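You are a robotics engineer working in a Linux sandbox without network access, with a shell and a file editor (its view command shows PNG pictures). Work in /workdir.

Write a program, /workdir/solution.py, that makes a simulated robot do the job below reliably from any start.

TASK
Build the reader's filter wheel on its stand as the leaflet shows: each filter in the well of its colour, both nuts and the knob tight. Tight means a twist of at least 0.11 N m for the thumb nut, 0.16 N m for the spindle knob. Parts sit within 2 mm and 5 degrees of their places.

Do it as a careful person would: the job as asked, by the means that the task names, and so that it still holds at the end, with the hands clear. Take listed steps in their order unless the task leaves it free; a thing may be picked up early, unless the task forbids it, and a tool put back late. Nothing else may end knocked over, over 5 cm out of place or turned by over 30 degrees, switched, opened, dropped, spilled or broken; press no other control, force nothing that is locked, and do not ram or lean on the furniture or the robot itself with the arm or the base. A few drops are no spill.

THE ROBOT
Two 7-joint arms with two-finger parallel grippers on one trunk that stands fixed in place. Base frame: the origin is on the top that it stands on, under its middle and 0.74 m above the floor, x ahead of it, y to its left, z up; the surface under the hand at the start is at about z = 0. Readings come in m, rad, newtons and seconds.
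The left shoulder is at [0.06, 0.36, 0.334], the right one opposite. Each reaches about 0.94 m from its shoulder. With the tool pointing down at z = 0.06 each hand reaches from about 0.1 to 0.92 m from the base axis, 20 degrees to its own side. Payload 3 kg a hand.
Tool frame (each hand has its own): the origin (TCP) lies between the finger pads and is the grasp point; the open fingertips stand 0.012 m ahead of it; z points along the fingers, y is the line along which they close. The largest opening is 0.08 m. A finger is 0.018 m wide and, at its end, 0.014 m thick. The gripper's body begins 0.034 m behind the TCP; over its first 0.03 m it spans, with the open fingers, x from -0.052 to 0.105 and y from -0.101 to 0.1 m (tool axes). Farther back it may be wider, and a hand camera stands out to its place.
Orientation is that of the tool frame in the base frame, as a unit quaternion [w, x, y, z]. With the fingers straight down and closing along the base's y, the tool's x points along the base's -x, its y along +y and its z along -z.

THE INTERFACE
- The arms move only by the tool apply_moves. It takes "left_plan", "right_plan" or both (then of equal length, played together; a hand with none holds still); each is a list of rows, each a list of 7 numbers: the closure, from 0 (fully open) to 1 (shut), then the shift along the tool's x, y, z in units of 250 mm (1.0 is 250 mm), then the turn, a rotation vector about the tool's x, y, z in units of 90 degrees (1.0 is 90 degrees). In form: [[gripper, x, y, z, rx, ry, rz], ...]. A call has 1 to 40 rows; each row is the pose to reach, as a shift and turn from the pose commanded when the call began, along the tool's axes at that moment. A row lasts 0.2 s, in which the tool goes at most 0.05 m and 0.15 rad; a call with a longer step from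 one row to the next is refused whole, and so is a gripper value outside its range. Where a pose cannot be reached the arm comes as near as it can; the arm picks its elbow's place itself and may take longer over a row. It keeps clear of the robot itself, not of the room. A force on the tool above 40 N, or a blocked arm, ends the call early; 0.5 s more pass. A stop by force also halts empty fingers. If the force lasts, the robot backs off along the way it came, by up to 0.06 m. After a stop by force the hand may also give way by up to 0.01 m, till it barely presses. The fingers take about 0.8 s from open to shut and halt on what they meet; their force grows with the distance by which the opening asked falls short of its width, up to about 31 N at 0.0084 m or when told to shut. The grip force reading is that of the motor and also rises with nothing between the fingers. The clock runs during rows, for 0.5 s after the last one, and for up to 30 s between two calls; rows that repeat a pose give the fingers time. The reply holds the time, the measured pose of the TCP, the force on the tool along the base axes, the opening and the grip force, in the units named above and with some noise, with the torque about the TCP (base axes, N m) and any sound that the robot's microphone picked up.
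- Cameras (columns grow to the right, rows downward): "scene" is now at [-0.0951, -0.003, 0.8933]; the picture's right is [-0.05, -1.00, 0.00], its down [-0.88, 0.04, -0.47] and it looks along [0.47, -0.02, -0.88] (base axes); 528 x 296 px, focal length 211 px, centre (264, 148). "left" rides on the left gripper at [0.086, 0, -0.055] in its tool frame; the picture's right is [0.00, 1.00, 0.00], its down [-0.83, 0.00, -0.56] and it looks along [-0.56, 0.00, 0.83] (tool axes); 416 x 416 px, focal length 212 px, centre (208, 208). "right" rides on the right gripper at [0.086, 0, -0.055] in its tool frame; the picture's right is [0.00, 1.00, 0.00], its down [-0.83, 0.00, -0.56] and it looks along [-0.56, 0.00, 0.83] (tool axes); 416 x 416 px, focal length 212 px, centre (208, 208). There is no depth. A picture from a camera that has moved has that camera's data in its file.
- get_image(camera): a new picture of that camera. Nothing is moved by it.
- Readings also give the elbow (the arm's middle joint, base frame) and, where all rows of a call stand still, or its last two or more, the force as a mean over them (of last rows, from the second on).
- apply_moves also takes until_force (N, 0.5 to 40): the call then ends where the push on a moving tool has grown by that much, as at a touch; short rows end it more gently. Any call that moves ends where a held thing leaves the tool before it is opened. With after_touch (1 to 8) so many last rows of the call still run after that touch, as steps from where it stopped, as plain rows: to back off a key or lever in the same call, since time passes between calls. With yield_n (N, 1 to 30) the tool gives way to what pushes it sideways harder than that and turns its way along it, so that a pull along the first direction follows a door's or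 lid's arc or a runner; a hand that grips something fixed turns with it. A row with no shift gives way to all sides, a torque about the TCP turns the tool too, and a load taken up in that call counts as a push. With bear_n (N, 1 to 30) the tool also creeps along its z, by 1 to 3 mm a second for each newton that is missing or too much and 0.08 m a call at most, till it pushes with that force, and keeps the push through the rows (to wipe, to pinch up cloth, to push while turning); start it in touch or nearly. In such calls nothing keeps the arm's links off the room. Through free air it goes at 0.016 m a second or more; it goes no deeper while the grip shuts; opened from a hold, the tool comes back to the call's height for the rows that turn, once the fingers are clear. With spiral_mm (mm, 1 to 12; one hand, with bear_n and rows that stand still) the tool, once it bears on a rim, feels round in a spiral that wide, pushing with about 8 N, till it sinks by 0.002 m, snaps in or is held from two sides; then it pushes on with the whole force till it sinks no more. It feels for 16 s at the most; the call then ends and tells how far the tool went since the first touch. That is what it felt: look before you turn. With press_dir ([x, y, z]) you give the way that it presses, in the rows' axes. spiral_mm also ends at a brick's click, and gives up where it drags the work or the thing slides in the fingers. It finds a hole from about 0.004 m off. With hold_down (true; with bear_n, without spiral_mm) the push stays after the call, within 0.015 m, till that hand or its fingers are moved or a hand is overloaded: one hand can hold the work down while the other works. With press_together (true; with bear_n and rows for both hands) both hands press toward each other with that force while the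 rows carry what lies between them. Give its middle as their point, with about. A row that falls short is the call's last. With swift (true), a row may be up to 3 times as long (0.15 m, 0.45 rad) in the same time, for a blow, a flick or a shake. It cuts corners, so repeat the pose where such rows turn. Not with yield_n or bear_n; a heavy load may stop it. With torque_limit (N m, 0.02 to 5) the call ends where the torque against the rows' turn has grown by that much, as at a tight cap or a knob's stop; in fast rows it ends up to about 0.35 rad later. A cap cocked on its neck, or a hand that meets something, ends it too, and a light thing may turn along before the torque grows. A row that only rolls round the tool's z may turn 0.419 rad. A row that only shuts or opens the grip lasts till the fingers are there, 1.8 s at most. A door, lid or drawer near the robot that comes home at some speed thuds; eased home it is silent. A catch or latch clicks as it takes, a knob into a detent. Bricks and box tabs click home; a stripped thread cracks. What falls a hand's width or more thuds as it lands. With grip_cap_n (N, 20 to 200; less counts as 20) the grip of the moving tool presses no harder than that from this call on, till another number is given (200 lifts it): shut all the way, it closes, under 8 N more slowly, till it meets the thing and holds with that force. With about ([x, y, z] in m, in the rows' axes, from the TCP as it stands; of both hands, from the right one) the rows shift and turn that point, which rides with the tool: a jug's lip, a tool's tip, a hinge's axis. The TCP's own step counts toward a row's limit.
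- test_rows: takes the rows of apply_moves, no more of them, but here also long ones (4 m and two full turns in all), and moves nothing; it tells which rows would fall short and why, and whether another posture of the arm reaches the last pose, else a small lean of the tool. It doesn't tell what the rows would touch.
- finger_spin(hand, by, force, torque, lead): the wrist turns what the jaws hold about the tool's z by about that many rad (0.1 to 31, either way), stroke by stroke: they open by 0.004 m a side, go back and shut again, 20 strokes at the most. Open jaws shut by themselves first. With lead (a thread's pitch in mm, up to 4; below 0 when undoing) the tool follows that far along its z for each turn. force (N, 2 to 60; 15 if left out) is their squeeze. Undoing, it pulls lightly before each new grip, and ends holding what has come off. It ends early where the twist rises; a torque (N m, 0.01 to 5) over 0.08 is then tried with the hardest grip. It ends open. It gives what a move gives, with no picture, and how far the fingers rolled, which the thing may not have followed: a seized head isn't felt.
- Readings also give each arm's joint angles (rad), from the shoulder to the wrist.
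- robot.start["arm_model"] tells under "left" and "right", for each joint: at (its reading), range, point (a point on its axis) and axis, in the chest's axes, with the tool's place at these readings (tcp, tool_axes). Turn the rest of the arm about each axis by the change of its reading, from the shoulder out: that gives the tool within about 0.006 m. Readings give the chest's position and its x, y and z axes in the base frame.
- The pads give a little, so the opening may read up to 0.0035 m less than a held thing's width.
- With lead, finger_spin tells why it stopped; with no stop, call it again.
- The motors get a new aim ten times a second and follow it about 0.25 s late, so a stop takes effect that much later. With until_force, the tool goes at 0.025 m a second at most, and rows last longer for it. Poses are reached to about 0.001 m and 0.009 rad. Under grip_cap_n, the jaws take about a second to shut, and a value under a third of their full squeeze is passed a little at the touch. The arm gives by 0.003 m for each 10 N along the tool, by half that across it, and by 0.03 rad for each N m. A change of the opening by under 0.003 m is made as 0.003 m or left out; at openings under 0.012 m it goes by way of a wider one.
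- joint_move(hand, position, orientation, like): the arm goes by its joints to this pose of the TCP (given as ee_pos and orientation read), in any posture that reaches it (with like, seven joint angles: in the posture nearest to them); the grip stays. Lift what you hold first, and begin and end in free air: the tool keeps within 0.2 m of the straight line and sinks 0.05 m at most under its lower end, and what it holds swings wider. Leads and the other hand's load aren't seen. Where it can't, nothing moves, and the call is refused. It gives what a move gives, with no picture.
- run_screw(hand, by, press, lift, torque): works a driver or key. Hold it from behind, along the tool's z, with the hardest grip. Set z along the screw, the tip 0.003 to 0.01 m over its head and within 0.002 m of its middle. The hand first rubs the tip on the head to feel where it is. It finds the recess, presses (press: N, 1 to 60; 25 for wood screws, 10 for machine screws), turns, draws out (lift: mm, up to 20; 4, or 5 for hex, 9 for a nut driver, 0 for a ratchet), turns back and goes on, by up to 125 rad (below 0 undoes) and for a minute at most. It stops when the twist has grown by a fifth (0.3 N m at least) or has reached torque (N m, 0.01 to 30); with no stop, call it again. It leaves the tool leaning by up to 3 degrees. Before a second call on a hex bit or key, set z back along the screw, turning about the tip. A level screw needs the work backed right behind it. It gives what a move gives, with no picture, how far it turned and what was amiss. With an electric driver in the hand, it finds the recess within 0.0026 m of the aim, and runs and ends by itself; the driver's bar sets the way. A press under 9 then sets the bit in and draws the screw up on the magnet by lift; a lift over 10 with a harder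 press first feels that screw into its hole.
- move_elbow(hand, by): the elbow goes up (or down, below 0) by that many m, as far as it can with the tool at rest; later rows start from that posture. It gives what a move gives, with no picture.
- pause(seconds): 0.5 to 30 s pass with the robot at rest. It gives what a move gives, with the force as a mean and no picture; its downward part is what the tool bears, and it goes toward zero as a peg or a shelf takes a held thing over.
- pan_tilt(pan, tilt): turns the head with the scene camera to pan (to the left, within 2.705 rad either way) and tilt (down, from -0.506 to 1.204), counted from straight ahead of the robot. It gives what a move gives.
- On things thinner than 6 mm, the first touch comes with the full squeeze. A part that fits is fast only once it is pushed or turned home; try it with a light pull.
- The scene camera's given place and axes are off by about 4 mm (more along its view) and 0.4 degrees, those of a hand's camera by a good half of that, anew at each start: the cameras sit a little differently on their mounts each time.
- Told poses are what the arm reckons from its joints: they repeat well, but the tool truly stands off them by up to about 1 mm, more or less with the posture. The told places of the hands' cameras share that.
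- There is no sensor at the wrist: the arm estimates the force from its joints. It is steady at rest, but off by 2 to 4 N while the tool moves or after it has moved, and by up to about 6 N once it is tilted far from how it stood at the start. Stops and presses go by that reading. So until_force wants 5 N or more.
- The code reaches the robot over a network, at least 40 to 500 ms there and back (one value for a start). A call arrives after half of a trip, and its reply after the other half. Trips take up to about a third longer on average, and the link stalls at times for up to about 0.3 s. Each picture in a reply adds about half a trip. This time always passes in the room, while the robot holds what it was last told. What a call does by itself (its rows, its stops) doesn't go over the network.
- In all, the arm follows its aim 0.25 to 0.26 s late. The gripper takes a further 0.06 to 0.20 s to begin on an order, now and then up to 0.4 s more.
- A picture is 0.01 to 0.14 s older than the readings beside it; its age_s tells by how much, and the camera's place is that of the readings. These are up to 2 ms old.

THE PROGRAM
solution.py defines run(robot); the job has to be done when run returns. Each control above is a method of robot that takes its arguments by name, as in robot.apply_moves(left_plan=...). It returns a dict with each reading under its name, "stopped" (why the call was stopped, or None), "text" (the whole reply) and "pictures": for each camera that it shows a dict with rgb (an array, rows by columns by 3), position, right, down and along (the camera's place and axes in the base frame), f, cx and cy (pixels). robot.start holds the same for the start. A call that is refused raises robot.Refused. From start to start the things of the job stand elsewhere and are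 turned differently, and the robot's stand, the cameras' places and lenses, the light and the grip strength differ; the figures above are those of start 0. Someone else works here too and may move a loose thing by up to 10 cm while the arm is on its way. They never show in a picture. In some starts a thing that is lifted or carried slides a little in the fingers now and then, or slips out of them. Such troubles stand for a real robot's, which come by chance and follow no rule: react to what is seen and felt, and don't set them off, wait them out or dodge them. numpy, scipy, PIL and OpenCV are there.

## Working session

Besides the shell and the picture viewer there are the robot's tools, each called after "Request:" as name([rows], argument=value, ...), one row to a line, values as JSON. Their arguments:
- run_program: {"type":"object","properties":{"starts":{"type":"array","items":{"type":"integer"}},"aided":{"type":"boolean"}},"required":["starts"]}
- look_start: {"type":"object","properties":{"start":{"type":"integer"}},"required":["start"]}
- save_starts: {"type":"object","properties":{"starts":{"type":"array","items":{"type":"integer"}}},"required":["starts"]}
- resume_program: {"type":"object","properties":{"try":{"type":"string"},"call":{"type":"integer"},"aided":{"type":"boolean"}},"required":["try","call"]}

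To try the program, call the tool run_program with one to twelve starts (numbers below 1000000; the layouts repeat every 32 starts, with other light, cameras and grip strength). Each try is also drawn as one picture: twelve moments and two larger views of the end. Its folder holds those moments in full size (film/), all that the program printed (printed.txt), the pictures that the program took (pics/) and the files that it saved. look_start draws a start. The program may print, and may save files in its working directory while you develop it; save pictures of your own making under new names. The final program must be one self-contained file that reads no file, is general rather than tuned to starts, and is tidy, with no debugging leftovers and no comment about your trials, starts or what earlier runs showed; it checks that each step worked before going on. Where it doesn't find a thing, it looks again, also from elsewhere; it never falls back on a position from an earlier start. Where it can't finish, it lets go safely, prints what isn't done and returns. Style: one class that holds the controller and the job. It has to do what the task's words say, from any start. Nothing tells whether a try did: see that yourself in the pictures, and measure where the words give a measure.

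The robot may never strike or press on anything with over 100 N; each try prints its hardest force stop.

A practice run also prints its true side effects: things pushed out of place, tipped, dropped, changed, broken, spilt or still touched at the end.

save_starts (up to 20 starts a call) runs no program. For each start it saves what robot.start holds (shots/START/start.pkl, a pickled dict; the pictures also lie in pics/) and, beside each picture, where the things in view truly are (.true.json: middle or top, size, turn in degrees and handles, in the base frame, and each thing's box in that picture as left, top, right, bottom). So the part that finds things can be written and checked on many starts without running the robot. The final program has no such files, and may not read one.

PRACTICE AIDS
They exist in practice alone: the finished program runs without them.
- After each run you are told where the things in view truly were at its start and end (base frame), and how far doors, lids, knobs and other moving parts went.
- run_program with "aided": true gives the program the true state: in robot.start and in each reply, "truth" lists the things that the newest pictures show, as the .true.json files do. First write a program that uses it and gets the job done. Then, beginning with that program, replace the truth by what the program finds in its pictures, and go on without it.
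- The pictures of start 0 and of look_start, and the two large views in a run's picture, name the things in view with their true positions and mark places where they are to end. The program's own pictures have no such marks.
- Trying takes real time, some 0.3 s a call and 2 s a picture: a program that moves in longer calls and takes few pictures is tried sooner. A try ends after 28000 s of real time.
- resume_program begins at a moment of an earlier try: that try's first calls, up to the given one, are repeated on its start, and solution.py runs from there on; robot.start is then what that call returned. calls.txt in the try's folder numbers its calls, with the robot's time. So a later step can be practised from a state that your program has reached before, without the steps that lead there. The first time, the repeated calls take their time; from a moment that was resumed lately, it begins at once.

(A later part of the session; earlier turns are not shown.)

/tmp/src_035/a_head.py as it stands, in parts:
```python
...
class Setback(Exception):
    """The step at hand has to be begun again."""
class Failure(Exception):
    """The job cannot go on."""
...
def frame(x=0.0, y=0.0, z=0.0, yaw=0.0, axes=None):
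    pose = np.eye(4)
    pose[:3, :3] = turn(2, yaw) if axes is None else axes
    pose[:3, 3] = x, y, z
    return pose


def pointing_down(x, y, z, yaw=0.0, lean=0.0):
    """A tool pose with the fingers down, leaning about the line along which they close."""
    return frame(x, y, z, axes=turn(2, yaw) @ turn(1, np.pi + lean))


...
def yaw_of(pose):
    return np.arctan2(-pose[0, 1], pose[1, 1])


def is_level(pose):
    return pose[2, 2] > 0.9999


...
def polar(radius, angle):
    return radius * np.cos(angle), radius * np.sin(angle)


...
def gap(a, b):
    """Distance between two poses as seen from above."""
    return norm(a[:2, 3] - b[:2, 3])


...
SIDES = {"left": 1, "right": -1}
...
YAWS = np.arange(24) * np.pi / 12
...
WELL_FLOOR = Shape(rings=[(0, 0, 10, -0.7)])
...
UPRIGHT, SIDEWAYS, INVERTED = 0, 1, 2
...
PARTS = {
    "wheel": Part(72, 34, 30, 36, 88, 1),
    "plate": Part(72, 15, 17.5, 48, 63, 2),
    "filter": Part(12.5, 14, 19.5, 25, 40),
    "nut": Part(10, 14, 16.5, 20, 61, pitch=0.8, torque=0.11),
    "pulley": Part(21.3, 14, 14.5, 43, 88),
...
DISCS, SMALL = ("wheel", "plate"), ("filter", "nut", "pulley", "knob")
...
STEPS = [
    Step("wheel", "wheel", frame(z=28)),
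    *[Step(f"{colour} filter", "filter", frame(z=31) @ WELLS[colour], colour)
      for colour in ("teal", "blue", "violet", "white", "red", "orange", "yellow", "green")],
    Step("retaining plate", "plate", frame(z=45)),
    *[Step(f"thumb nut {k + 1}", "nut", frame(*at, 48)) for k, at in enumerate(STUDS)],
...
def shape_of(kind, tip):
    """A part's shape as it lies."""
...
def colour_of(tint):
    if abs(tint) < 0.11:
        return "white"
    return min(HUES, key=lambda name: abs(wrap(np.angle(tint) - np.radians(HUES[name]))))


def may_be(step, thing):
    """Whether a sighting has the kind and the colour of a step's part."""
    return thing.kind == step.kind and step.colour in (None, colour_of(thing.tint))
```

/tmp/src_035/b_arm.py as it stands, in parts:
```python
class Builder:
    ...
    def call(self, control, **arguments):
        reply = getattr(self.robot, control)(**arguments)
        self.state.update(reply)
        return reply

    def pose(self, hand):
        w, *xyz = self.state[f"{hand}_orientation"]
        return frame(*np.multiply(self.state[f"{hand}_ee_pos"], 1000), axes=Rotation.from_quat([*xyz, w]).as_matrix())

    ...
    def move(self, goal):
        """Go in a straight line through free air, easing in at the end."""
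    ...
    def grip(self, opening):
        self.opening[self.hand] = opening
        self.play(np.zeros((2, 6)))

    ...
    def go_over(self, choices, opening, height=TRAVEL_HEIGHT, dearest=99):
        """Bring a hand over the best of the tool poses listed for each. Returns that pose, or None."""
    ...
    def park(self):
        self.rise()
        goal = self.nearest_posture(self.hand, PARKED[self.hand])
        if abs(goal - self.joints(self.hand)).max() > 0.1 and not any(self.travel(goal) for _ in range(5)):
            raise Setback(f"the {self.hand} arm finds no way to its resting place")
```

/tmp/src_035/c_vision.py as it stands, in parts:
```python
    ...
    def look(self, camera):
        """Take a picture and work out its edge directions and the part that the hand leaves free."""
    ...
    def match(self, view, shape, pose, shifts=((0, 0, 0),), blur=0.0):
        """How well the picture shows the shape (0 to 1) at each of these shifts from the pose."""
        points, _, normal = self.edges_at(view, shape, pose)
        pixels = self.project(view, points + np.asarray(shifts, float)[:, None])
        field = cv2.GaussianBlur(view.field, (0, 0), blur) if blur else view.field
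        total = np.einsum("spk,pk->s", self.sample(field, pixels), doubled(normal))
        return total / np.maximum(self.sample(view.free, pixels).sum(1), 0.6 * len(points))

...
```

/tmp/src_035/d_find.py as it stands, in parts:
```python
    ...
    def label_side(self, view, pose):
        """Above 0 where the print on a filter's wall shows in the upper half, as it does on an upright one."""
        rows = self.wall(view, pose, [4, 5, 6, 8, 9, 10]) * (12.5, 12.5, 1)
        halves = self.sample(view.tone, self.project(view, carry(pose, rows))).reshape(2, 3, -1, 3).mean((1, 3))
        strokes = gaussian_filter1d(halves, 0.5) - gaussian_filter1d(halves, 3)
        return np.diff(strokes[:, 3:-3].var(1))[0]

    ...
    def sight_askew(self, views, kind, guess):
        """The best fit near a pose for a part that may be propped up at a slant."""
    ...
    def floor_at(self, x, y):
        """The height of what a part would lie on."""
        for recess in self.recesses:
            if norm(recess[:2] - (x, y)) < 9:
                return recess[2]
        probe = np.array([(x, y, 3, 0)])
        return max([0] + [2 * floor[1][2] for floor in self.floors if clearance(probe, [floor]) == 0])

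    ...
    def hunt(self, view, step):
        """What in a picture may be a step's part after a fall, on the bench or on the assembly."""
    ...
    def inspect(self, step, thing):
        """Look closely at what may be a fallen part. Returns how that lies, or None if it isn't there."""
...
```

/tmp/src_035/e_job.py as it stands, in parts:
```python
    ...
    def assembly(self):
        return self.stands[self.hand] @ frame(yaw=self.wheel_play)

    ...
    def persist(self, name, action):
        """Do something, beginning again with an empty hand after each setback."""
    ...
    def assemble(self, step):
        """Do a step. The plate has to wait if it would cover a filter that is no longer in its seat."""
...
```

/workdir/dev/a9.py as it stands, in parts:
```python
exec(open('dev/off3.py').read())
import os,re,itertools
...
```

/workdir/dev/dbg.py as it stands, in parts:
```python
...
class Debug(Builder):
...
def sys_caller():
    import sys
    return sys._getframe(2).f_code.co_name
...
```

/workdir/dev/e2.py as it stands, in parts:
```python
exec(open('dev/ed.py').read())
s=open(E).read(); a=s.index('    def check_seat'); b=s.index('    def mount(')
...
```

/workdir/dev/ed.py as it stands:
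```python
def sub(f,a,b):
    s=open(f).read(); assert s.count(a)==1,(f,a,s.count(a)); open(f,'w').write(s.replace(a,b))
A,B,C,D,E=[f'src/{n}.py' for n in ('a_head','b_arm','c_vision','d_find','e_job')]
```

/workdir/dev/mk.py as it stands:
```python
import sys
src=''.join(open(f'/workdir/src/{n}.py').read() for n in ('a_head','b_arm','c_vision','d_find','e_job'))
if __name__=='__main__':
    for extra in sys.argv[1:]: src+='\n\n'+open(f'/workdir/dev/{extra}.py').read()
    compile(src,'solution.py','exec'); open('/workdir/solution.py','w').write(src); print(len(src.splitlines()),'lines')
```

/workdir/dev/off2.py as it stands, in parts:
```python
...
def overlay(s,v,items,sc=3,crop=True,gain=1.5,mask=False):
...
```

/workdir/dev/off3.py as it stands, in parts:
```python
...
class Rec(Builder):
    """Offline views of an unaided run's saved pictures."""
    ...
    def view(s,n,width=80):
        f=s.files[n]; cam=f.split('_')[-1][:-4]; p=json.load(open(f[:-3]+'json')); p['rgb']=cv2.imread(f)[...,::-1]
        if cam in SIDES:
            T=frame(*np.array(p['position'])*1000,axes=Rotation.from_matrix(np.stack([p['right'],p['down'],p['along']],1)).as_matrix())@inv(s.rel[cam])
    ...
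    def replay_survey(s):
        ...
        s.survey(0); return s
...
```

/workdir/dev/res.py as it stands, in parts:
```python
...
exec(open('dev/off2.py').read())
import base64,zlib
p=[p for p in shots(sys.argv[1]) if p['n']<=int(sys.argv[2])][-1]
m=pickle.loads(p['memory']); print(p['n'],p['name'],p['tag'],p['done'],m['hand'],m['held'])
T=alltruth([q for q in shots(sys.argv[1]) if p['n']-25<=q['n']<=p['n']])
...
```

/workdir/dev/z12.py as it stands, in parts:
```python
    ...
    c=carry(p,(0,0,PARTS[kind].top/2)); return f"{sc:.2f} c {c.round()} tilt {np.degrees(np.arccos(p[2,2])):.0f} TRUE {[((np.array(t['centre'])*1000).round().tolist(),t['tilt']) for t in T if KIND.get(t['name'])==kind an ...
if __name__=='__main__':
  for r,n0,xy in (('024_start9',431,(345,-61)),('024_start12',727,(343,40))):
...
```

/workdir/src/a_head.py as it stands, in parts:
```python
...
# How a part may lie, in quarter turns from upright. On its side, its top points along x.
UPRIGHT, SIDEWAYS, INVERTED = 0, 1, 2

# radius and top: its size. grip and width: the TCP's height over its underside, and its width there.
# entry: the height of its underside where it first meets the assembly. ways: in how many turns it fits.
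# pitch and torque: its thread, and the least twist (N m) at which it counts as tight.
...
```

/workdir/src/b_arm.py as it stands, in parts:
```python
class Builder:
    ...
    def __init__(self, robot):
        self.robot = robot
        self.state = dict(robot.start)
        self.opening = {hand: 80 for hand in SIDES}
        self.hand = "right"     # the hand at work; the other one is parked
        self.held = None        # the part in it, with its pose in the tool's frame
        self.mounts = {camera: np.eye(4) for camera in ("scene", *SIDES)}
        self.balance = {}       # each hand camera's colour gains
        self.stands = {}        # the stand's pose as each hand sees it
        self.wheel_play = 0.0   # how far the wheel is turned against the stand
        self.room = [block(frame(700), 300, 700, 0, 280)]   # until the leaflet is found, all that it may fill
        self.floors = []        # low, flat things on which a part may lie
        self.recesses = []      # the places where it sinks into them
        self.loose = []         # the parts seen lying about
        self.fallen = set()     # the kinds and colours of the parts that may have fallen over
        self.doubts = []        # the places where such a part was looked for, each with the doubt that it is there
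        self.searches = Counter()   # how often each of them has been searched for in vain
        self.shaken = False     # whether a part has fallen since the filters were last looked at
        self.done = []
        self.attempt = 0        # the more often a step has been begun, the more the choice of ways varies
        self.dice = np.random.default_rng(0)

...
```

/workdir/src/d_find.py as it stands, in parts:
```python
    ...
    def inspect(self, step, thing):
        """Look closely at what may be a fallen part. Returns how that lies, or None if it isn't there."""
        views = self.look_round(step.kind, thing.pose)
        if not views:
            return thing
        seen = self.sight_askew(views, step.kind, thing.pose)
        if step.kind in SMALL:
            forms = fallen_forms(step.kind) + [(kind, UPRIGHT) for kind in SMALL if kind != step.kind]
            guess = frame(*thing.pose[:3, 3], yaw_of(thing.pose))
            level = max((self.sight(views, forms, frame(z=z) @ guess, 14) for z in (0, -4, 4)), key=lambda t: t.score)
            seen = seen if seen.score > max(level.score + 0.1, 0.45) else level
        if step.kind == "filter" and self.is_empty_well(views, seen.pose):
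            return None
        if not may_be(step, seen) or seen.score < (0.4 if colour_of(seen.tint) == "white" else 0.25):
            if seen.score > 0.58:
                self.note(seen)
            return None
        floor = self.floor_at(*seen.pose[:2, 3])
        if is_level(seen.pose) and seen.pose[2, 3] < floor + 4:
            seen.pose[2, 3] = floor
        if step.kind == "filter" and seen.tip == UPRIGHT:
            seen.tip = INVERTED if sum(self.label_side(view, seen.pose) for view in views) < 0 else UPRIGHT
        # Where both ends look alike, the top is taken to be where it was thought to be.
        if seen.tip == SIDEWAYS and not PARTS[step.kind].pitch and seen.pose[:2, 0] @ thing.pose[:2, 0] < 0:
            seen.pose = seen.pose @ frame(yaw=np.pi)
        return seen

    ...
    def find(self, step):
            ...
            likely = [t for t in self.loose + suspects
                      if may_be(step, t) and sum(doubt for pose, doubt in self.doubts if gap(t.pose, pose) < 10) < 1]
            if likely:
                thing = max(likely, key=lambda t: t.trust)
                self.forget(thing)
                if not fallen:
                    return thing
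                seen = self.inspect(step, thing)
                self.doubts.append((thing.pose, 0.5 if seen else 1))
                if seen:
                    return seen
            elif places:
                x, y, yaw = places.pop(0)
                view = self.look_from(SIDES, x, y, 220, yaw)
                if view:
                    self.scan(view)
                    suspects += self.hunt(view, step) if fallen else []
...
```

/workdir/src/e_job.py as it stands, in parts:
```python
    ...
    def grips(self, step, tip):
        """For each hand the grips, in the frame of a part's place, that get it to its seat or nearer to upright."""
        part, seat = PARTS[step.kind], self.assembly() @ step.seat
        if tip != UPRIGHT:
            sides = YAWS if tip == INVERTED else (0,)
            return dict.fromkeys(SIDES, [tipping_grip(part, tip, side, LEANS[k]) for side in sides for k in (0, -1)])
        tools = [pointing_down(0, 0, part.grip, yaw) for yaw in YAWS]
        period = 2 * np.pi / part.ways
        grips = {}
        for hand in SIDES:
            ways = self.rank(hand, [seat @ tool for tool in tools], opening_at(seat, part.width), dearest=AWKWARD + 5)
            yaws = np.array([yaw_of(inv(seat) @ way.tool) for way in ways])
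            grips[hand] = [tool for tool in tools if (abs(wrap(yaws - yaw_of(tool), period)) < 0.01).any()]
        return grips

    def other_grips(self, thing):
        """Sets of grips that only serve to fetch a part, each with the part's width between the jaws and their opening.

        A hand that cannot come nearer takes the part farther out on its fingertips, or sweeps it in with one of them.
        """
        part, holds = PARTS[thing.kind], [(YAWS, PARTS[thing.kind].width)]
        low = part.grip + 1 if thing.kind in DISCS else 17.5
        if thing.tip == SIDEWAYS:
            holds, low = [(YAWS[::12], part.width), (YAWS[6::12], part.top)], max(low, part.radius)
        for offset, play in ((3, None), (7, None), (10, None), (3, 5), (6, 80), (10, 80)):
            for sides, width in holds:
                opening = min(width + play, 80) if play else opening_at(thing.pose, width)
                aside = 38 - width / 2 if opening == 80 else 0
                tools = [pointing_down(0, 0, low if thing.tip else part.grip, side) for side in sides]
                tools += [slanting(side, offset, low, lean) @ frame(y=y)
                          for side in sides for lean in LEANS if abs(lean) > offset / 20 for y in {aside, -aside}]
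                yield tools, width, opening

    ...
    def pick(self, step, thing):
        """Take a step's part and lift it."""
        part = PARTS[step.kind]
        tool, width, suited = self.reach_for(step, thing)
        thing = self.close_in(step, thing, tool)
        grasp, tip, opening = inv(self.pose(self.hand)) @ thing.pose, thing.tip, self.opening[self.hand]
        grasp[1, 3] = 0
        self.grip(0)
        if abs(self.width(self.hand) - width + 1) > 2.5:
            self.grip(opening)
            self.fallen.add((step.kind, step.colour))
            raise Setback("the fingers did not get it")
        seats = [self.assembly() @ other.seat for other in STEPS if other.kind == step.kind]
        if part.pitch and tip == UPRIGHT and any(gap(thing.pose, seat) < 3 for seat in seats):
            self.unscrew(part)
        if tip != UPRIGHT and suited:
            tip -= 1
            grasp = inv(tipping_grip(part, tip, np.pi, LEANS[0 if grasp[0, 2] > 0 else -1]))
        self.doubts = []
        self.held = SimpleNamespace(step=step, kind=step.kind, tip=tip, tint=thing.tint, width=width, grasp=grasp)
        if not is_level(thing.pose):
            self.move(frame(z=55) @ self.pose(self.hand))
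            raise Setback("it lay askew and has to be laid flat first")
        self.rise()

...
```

View /workdir/v/pp.png

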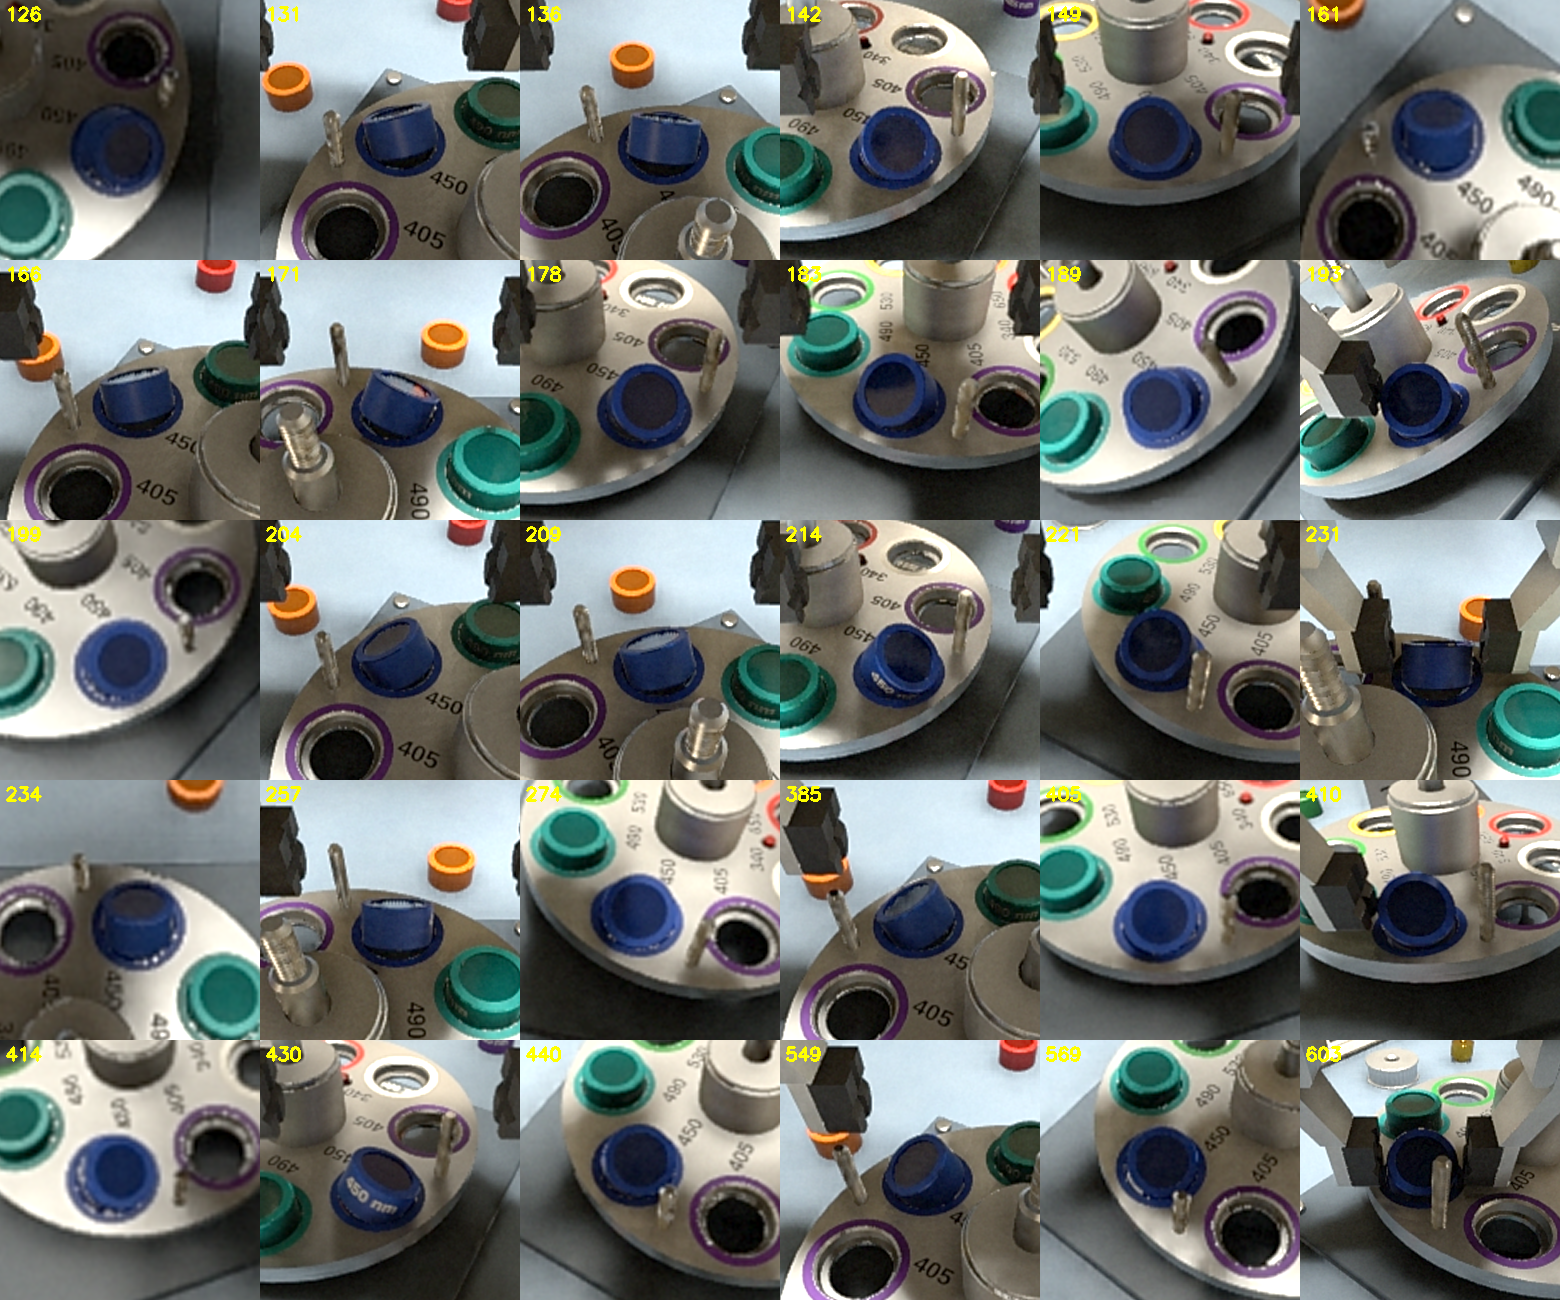

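```bash
cd /workdir && cat > /tmp/t74.py <<'E'
exec(open('dev/off3.py').read())
s=Rec('035_start74').replay_survey()
s.done=STEPS[:2]; step=STEPS[2]; s.hand='right'; s.wheel_play=np.radians(-0.7)
s.loose=[t for t in s.loose if t.kind!='wheel' and not any(may_be(st,t) for st in STEPS[1:3])]
def told(t): return 'None' if t is None else f"{t.kind} tip{t.tip} {colour_of(t.tint)} {t.pose[:3,3].round(1)} yaw {np.degrees(yaw_of(t.pose)):.0f} slant {np.degrees(np.arccos(min(1,t.pose[2,2]))):.0f} toward {np.degrees(np.arctan2(t.pose[1,2],t.pose[0,2])):.0f} score {getattr(t,'score',9):.2f}"
sets={126:(131,136,142,149),161:(166,171,178,183),199:(204,209,214,221),245:(251,257,263,270),381:(385,390,395,401),414:(418,424,430,435),462:(466,471,477,484),544:(549,555,560,565),572:(577,582,587,594)}
well=s.assembly()@step.seat; print(well[:3,3])
if __name__=='__main__':
  ims=[]
  for h,ns in sets.items():
    H=[t for t in s.hunt(s.view(h),step) if gap(t.pose,well)<30]; print(h,[told(t) for t in H])
    views=[s.view(n,60) for n in ns]
    thing=H[0] if H else SimpleNamespace(pose=well@frame(z=5),tip=0)
    a=s.sight_askew(views,'filter',thing.pose); print('   askew',told(a),'floor',np.mean([s.match(v,WELL_FLOOR,well) for v in views]).round(2),[round(100*float(s.label_side(v,a.pose)),2) for v in views])
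    s.look_round=lambda *a:views
    print('   ->',told(s.inspect(step,thing)))
    if len(ims)<12: ims+=[cv2.resize(overlay(s,v,[(shape_of('filter',a.tip),a.pose)],sc=4,gain=2),(260,260)) for v in views]
  from PIL import Image
  Image.fromarray(np.vstack([np.hstack(ims[i:i+4]) for i in range(0,len(ims),4)])).save('v/pp.png')
E
python3 /tmp/t74.py; grep -n "" runs/035_start74/calls.txt | sed -n 108,118p | tr '\n' ';'
```

```text
[350.23  91.77  30.99]
126 ['filter tip1 blue [351.3 106.1  36. ] yaw -104 slant 0 toward 77 score 0.61']
   askew filter tip1 blue [356.3  96.2  32.5] yaw -138 slant 43 toward -149 score 0.55 floor 0.19 [0.35, 1.96, 0.32, -0.08]
   -> filter tip1 blue [356.3  96.2  32.5] yaw -138 slant 43 toward -149 score 0.55
161 ['filter tip0 blue [345.5  88.7  36. ] yaw -0 slant 0 toward -102 score 0.50']
   askew filter tip0 blue [349.8  90.4  37.2] yaw 66 slant 42 toward 66 score 0.57 floor 0.18 [0.16, -0.66, 0.31, 0.23]
   -> filter tip0 blue [349.8  90.4  37.2] yaw 66 slant 42 toward 66 score 0.57
199 ['filter tip0 blue [349.   98.3  36. ] yaw 0 slant 0 toward 25 score 0.83']
   askew filter tip0 blue [347.7  89.2  35.5] yaw 89 slant 33 toward 89 score 0.52 floor 0.18 [-0.01, 0.02, 2.76, -1.88]
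   -> filter tip0 blue [347.7  89.2  35.5] yaw 89 slant 33 toward 89 score 0.52
245 ['filter tip1 blue [351.9  84.7  36. ] yaw 106 slant 0 toward 113 score 0.60']
   askew filter tip0 blue [348.2  90.8  35.7] yaw 85 slant 33 toward 85 score 0.54 floor 0.17 [0.0, 0.1, 3.68, 0.15]
   -> filter tip0 blue [348.2  90.8  35.7] yaw 85 slant 33 toward 85 score 0.54
381 ['filter tip1 blue [351.1  83.4  36. ] yaw -75 slant 0 toward 169 score 0.50']
   askew filter tip0 blue [346.5  91.2  36.7] yaw 71 slant 40 toward 71 score 0.52 floor 0.15 [0.0, 0.14, 3.46, -0.12]
   -> filter tip0 blue [346.5  91.2  36.7] yaw 71 slant 40 toward 71 score 0.52
414 ['filter tip0 blue [349.6  96.5  36. ] yaw 0 slant 0 toward 120 score 0.82']
   askew filter tip1 blue [354.7 103.8  34.9] yaw 71 slant 43 toward -120 score 0.44 floor 0.11 [-0.19, 1.45, -2.73, -0.37]
   -> filter tip0 blue [350.5  94.5  31.6] yaw -0 slant 0 toward 136 score 0.40
462 ['filter tip0 blue [349.7  90.   36. ] yaw 0 slant 0 toward -135 score 0.61', 'filter tip1 blue [356.4  71.7  36. ] yaw -12 slant 0 toward -17 score 0.48']
   askew filter tip0 blue [352.5  87.9  36.3] yaw 125 slant 34 toward 125 score 0.41 floor 0.06 [0.45, -0.13, -1.82, 9.15]
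   -> filter tip0 blue [349.6  91.7  32.3] yaw 0 slant 0 toward 10 score 0.31
544 ['filter tip1 blue [355.4  77.   36. ] yaw -105 slant 0 toward -89 score 0.49', 'filter tip1 blue [351.4  83.2  36. ] yaw -74 slant 0 toward 70 score 0.43']
   askew filter tip0 blue [353.8  88.2  35.9] yaw 127 slant 28 toward 127 score 0.48 floor 0.08 [-0.42, 1.0, 6.74, 3.71]
   -> filter tip0 blue [353.8  88.2  35.9] yaw 127 slant 28 toward 127 score 0.48
572 ['filter tip1 blue [341.4 103.1  36. ] yaw -151 slant 0 toward -154 score 0.42', 'filter tip0 blue [349.9  96.7  36. ] yaw 0 slant 0 toward 140 score 0.76', 'filter tip1 blue [364.5 101.1   8. ] yaw -118 slant 0 toward 67 score 0.55']
   askew filter tip0 blue [353.5  89.8  34.5] yaw 143 slant 29 toward 143 score 0.57 floor 0.09 [0.03, 1.39, 7.47, -0.31]
   -> filter tip0 blue [353.5  89.8  34.5] yaw 143 slant 29 toward 143 score 0.57
108:108 220.3 s get_image;109:109 221.7 s apply_moves;110:110 223.6 s joint_move;111:111 223.9 s test_rows;112:112 225.3 s apply_moves;113:113 225.6 s get_image;114:114 227.1 s apply_moves;115:115 231.7 s joint_move;116:116 232.0 s test_rows;117:117 233.3 s apply_moves;118:118 233.7 s get_image;
```

View /workdir/v/pp.png

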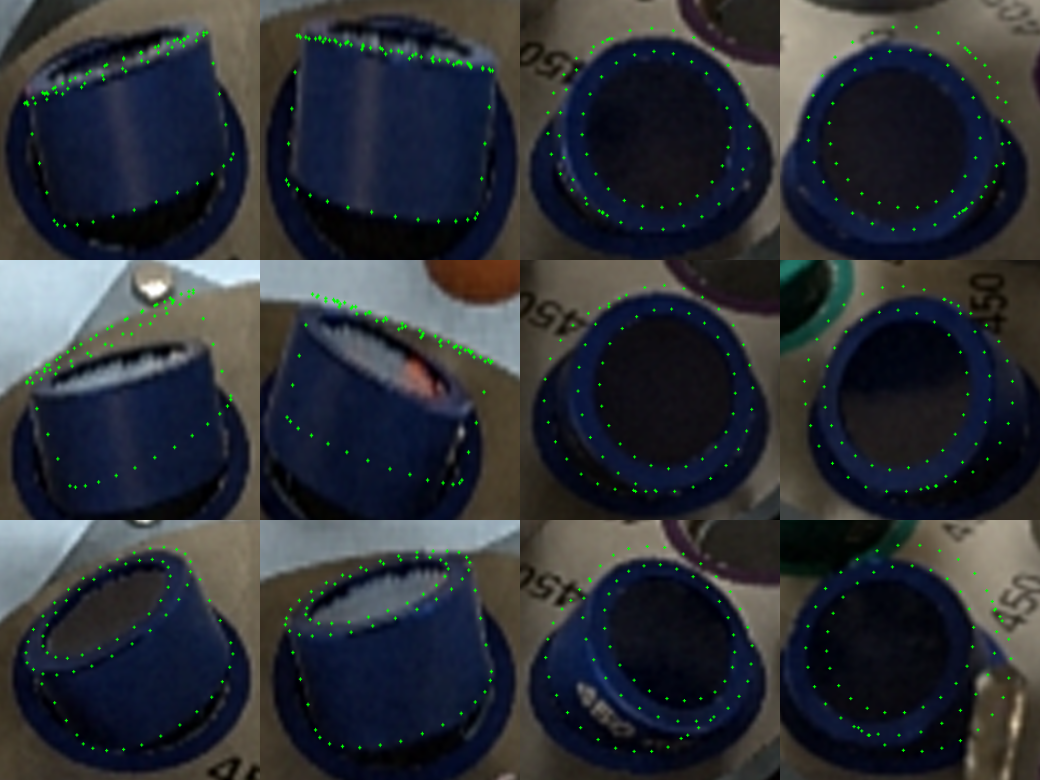

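```bash
cd /workdir && cat dev/p17.py; echo ------; cat dev/p16.py; sed -n 100,111p runs/035_start74/calls.txt | tr '\n' ';'
```

```text
STEPS[:]=[STEPS[k] for k in (0,1,3,5,7,9,10,12,13)]
class Chaos(Debug):
    CAP=2100
    def survey(s,pan):
        super().survey(pan)
        s.rng=np.random.default_rng(int(abs(s.stands['left'][0,3])*1000))
        s.todo=[(0,20),(0,85),(5,25),(5,100),(7,30)]; s.once=True
        s.say('drops',s.todo)
    def carry_over(s,places):
        r=super().carry_over(places)
        if r is not None and sys_caller()=='mount' and s.todo and len(s.done)==s.todo[0][0]:
            d=polar(s.todo.pop(0)[1],s.rng.uniform(1.4,4.9))
            s.move(frame(*d)@s.pose(s.hand)); held=s.held; s.held=None
            s.grip(held.width+10); s.call('pause',seconds=1); s.look(s.hand)
            s.say('DROPPED',held.step.name,s.pose(s.hand)[:3,3],[(KIND[u['name']],(np.array(u['centre'])*1000).round().tolist(),u['tilt']) for u in s.state['truth'] if KIND.get(u['name'])==held.kind])
            s.fallen.add((held.kind,held.step.colour)); s.opening[s.hand]=40
            raise Setback('dropped on purpose')
        return r
    def screw_home(s,part):
        r=super().screw_home(part)
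        if s.once: s.once=False; s.say('PRETEND LOOSE'); return False
        return r
    def assemble(s,step):
        if s.attempt==0: s.t0=s.state['t']
        if s.state['t']>s.t0+750: raise Failure('too long')
        return super().assemble(step)
def run(robot):
    Chaos(robot).build()
------
class Chaos(Debug):
    CAP=2300
    def survey(s,pan):
        super().survey(pan)
        s.rng=np.random.default_rng(int(abs(s.stands['left'][0,3])*1000))
        s.todo={int(s.rng.choice([1,2,3])),int(s.rng.choice([4,4,5])),int(s.rng.choice([6,7,8]))}|set(s.rng.choice([9,10,12,13],2,replace=False).tolist())
        s.say('drops',s.todo)
    def carry_over(s,places):
        r=super().carry_over(places)
        if r is not None and sys_caller()=='mount' and len(s.done) in s.todo:
            s.todo.remove(len(s.done)); d=s.rng.uniform(-25,25,2)
            s.move(frame(*d)@s.pose(s.hand)); held=s.held; s.held=None
            s.grip(held.width+10); s.call('pause',seconds=1); s.look(s.hand)
            s.say('DROPPED',held.step.name,s.pose(s.hand)[:3,3],[(KIND[u['name']],(np.array(u['centre'])*1000).round().tolist(),u['tilt']) for u in s.state['truth'] if KIND.get(u['name'])==held.kind and (held.kind!='filter' or abs(u['centre'][2]-.038)>.002 and u['centre'][2]>.009 or u['tilt']>3)])
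            s.fallen.add((held.kind,held.step.colour)); s.opening[s.hand]=40
            raise Setback('dropped on purpose')
        return r
    def assemble(s,step):
        if s.attempt==0: s.t0=s.state['t']
        if s.state['t']>s.t0+650: raise Failure('too long')
        return super().assemble(step)
def run(robot):
    Chaos(robot).build()
100 197.6 s apply_moves;101 199.2 s apply_moves;102 201.5 s joint_move;103 202.8 s joint_move;104 203.3 s get_image;105 218.3 s joint_move;106 218.7 s test_rows;107 219.9 s apply_moves;108 220.3 s get_image;109 221.7 s apply_moves;110 223.6 s joint_move;111 223.9 s test_rows;
```

```bash
cd /workdir && python3 - <<'E'
exec(open('dev/ed.py').read())
sub(A,'''UPRIGHT, SIDEWAYS, INVERTED = 0, 1, 2
''','''UPRIGHT, SIDEWAYS, INVERTED = 0, 1, 2
# A small part that is propped up leans toward x. Its pose is that of an upright one with the same middle.
ASKEW = -1
''')
sub(D,'''            seen = seen if seen.score > max(level.score + 0.1, 0.45) else level
''','''            bar = max(level.score + 0.1, 0.45) if level.pose[2, 3] < 20 else level.score
            seen = seen if seen.score > bar else level
''')
sub(D,'''        floor = self.floor_at(*seen.pose[:2, 3])
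        if is_level''','''        if step.kind in SMALL and not is_level(seen.pose):
            half = PARTS[step.kind].top / 2
            middle = seen.pose @ shape_of(step.kind, seen.tip).lie @ frame(z=half)
            seen.tip, seen.pose = ASKEW, frame(*middle[:3, 3] - (0, 0, half), np.arctan2(middle[1, 2], middle[0, 2]))
        floor = self.floor_at(*seen.pose[:2, 3])
        if is_level''')
sub(D,'''                self.doubts.append((thing.pose, 0.5 if seen else 1))''','''                self.doubts.append((thing.pose, 0.34 if seen else 1))''')
sub(E,'''        if tip != UPRIGHT:
            sides = YAWS if''','''        if tip == ASKEW:
            return {}
        if tip != UPRIGHT:
            sides = YAWS if''')
sub(E,'''max(low, part.radius)
''','''max(low, part.radius)
        elif thing.tip == ASKEW:
            holds = [(YAWS[abs(np.sin(YAWS)) < limit], np.hypot(part.width, part.top)) for limit in (0.3, 0.75, 2)]
''')
sub(E,'''        self.grip(0)
        if abs(self.width(self.hand) - width + 1) > 2.5:
            self.grip(opening)
''','''        self.grip(0)
        between = self.width(self.hand) + 1
        if (between < part.top - 2.5) if tip == ASKEW else (abs(between - width) > 2.5):
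            self.grip(opening)
''')
sub(E,'''        seats = [self.assembly() @ other.seat for other in STEPS if other.kind == step.kind]
        if part.pitch and tip''','''        if tip == ASKEW:
            tip, width = UPRIGHT, min(between, part.width)
        seats = [self.assembly() @ other.seat for other in STEPS if other.kind == step.kind]
        if part.pitch and tip''')
sub(E,'''        if not is_level(thing.pose):
            self.move(frame(z=55)''','''        if thing.tip == ASKEW or not is_level(thing.pose):
            self.move(frame(z=55)''')
E
awk 'length>120' src/*.py; python3 /tmp/t74.py | grep -- '->'
cat > dev/p20.py <<'E'
class Resumed(Debug):
    CAP=2500
    def build(s):
        s.opening={h:s.width(h) for h in SIDES}; s.opening['right']=40
        s.done=STEPS[:2]; s.fallen.add(('filter','blue')); keep=s.done; s.done=[]
        s.stands={}; s.persist('survey',s.prepare); s.done=keep
        s.loose=[t for t in s.loose if t.kind!='wheel' and gap(t.pose,s.assembly())>85]
        s.go_over({'right':[pointing_down(350,92,130,y) for y in YAWS]},40)
        s.persist('blue',lambda:s.assemble(STEPS[2])); s.say('DONE'); s.park()
def run(robot):
    Resumed(robot).build()
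E
python3 dev/mk.py dbg p20
```

```text
   -> filter tip-1 blue [349.   91.8  34.6] yaw -129 slant 0 toward 0 score 0.55
   -> filter tip-1 blue [351.7  94.6  35.4] yaw 66 slant 0 toward 0 score 0.57
   -> filter tip-1 blue [347.8  93.   34.4] yaw 89 slant 0 toward 0 score 0.52
   -> filter tip-1 blue [348.6  94.6  34.5] yaw 85 slant 0 toward 0 score 0.54
   -> filter tip-1 blue [348.   95.4  35. ] yaw 71 slant 0 toward 0 score 0.52
   -> filter tip-1 blue [350.5  96.5  37.1] yaw 80 slant 0 toward 0 score 0.44
   -> filter tip-1 blue [350.3  91.2  35.1] yaw 125 slant 0 toward 0 score 0.41
   -> filter tip-1 blue [351.8  90.9  35. ] yaw 127 slant 0 toward 0 score 0.48
   -> filter tip-1 blue [350.8  91.8  33.7] yaw 143 slant 0 toward 0 score 0.57
1517 lines
```

```bash
cd /workdir && cat > dev/mem.py <<'E'
# mem.py run -> dev/mem_.py holding the survey's memory of an unaided run
exec(open('dev/off3.py').read())
import base64
s=Rec(sys.argv[1]).replay_survey()
m=pickle.dumps({k:getattr(s,k) for k in ('mounts','balance','stands','room','floors','recesses','loose')})
open('dev/mem_.py','w').write(f'import base64\nMEMORY=pickle.loads(base64.b64decode({base64.b64encode(m)!r}))\n')
E
python3 dev/mem.py 035_start74
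cat > dev/p20.py <<'E'
class Resumed(Debug):
    CAP=2500
    def build(s):
        s.__dict__.update(MEMORY); s.opening={h:s.width(h) for h in SIDES}; s.opening['right']=40
        s.done=STEPS[:2]; s.fallen.add(('filter','blue')); s.wheel_play=-0.012
        s.loose=[t for t in s.loose if t.kind!='wheel' and not any(may_be(st,t) for st in STEPS[1:3])]
        s.persist('blue',lambda:s.assemble(STEPS[2])); s.say('DONE'); s.park()
def run(robot):
    Resumed(robot).build()
E
python3 dev/mk.py dbg mem_ p20
```

```text
1519 lines
```

Request:
resume_program(try="035_start74", call=104, aided=true)

```text
start 74: the program ran to its end; ended at 339 s after 78 calls; force stops 0; side effects: none; picture: runs/037_start74/film.png
truly, at the start (base frame, m): filter wheel middle [0.242, 0.275, 0.017], turned 133.0 degrees; optical filter middle [0.146, -0.273, 0.007], turned -155.0 degrees; optical filter middle [0.163, 0.079, 0.007], turned 94.0 degrees; optical filter middle [0.232, -0.045, 0.007], turned 131.0 degrees; optical filter middle [0.35, -0.363, 0.007], turned -106.0 degrees; optical filter middle [0.406, -0.143, 0.007], turned 32.0 degrees; optical filter middle [0.169, -0.021, 0.007], turned 54.0 degrees; optical filter middle [0.375, 0.169, 0.007], turned -152.0 degrees; optical filter middle [0.495, 0.118, 0.007], turned 163.0 degrees; retaining plate middle [0.498, 0.404, 0.008], turned -68.0 degrees; drive pulley middle [0.479, -0.03, 0.007], turned 16.0 degrees; thumb nut middle [0.455, -0.096, 0.007], turned 66.0 degrees; spindle knob middle [0.13, -0.107, 0.01], turned -106.0 degrees; leaflet middle [0.634, 0.045, 0.133], turned -90.0 degrees
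truly, at the end (base frame, m): filter wheel middle [0.33, 0.045, 0.045], turned -90.0 degrees; optical filter middle [0.146, -0.273, 0.007], turned -155.0 degrees; optical filter middle [0.163, 0.079, 0.007], turned 94.0 degrees; optical filter middle [0.35, 0.093, 0.038], turned 133.0 degrees; optical filter middle [0.378, 0.065, 0.038], turned -83.0 degrees; optical filter middle [0.406, -0.143, 0.007], turned 32.0 degrees; optical filter middle [0.169, -0.021, 0.007], turned 54.0 degrees; optical filter middle [0.375, 0.169, 0.007], turned -152.0 degrees; optical filter middle [0.495, 0.118, 0.007], turned 163.0 degrees; retaining plate middle [0.498, 0.404, 0.008], turned -68.0 degrees; drive pulley middle [0.479, -0.03, 0.007], turned 16.0 degrees; thumb nut middle [0.455, -0.096, 0.007], turned 66.0 degrees; thumb nut middle [0.405, -0.26, 0.007], turned -115.0 degrees; spindle knob middle [0.13, -0.107, 0.01], turned -106.0 degrees; filter holder middle [0.305, -0.18, 0.004], turned -90.0 degrees
[0 203] == blue filter
[2 204]     hunt [346.   86.2] 4.0s
[4 216]     hunt [345.9  86.4] 3.8s 
         filter tip1 blue [353.7  82.7  36. ] yaw -89 slant 0 score 0.46 TRUE [('filter', [350.0, 93.0, 40.0], 103.0, 42)]
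[4 216]    inspect filter tip1 blue [353.7  82.7  36. ] yaw -89 slant 0 score 0.46 TRUE [('filter', [350.0, 93.0, 40.0], 103.0, 42)]
[25 250]    -> filter tip-1 blue [351.1  92.4  34.9] yaw 60 slant 0 score 0.53 TRUE [('filter', [350.0, 93.0, 40.0], 103.0, 42)]
[27 256]   reach left [351.13  92.41  52.38] yaw -1.31 lean -0.00 tip -1 False w 28.653097563788805 op 33.153097563788805 [ 0.74 -0.03  0.    2.74  0.    0.43 -0.56]
[29 259]      apply_moves {'until_force': 15} [351.1  91.7  52.4] F [0.5, -0.1, 1.0] T 0.24 w 0.033  |  
blue: it lay askew and has to be laid flat first; trying again.
[36 271]      apply_moves {'until_force': 15} [330.2 207.8  21.1] F [-0.7, -3.6, 12.5] T 0.1 w 0.0258  |  
[38 275] == blue filter
[38 275]    inspect filter tip0 blue [330.2 208.4   0. ] yaw 60 slant 0 score 9.00 TRUE [('filter', [326.0, 202.0, 7.0], 96.0, 0)]
[59 307]       label 0.01
[59 307]       label 0.48
[59 307]       label 7.46
[59 307]       label 2.57
[59 307]    -> filter tip0 blue [325.2 201.7   0. ] yaw 60 slant 0 score 0.76 TRUE [('filter', [326.0, 202.0, 7.0], 96.0, 0)]
[61 314]   reach right [325.23 201.67  19.5 ] yaw 2.62 lean -0.00 tip 0 True w 25 op 39 [ 1.1   0.48  0.03  1.95 -0.02  0.71 -1.47]
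[62 314]     sight filter 0 blue 0.32/-136 [325.39 201.8 ] yaw 59.8 score 0.79 tcp [324.5 201.8 130.3]
[64 317]     sight filter 0 blue 0.30/-134 [325.32 201.68] yaw 59.8 score 0.79 tcp [326.1 201.9  43.1]
[65 319]      apply_moves {'until_force': 15} [325.7 200.9  19.5] F [-1.1, -1.4, 0.7] T 0.01 w 0.0394  |  
[66 319]     sight filter 0 blue 0.21/-133 [325.23 201.84] yaw 59.8 score 0.68 tcp [325.7 200.9  19.5]
[72 327]     grasp [-0.88  0.   19.5 ] w 23.5 moved [-0.01  0.63  0.07]
[72 327]     assembly [ 0.39  0.27 -0.11]
[73 329]     insert [350.15  92.45  50.56] now [ -0.55  -0.02 -11.64  -5.86  -2.38   5.72]
[74 331]      apply_moves {'until_force': 15} [350.2  92.4  50.6] F [-2.1, -0.3, -0.1] T 0.06 w 0.0235  |  
[77 334]     assembly [ 0.44  0.21 -0.13]
[77 334]     assembly [ 0.44  0.21 -0.13]
[77 334]     seat [-0.  -0.  -0.5] 0.83
[77 334] DONE
```

```bash
cd /workdir && cat > dev/p21.py <<'E'
STEPS[:]=[STEPS[k] for k in (0,1,2,3,5,6,8,9,10,12,13)]
class Chaos(Debug):
    CAP=1900
    def survey(s,pan):
        super().survey(pan)
        s.rng=np.random.default_rng(int(abs(s.stands['left'][0,3])*1000))
        s.todo=[(2,5),(3,8),(5,3),(6,12),(8,3),(9,6),(10,3)]
    def carry_over(s,places):
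        r=super().carry_over(places)
        if r is not None and sys_caller()=='mount' and s.todo and len(s.done)==s.todo[0][0]:
            d=polar(s.todo.pop(0)[1]*s.rng.uniform(.7,1.3),s.rng.uniform(0,6.28))
            s.move(frame(*d)@s.pose(s.hand)); held=s.held; s.held=None
            s.grip(held.width+10); s.call('pause',seconds=1); s.look(s.hand)
            s.say('DROPPED',held.step.name,np.round(d,1),[(KIND[u['name']],(np.array(u['centre'])*1000).round().tolist(),u['tilt']) for u in s.state['truth'] if KIND.get(u['name'])==held.kind and (held.kind!='filter' or abs(u['centre'][2]-.038)>.002 and u['centre'][2]>.009 or u['tilt']>3)])
            s.fallen.add((held.kind,held.step.colour)); s.opening[s.hand]=40
            raise Setback('dropped on purpose')
        return r
    def assemble(s,step):
        if s.attempt==0: s.t0=s.state['t']
        if s.state['t']>s.t0+600: raise Failure('too long')
        return super().assemble(step)
def run(robot):
    import builtins
    log=open('log.txt','w'); keep=builtins.print
    Debug.say=lambda s,*a: keep(f"[{s.n} {s.state['t']:.0f}]",*a,file=log,flush=True)
    globals()['print']=lambda *a,**k:(keep(*a,file=log,flush=True),'trying again' in str(a) or keep(*a))
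    Chaos(robot).build()
E
python3 dev/mk.py dbg p21
```

```text
1533 lines
```

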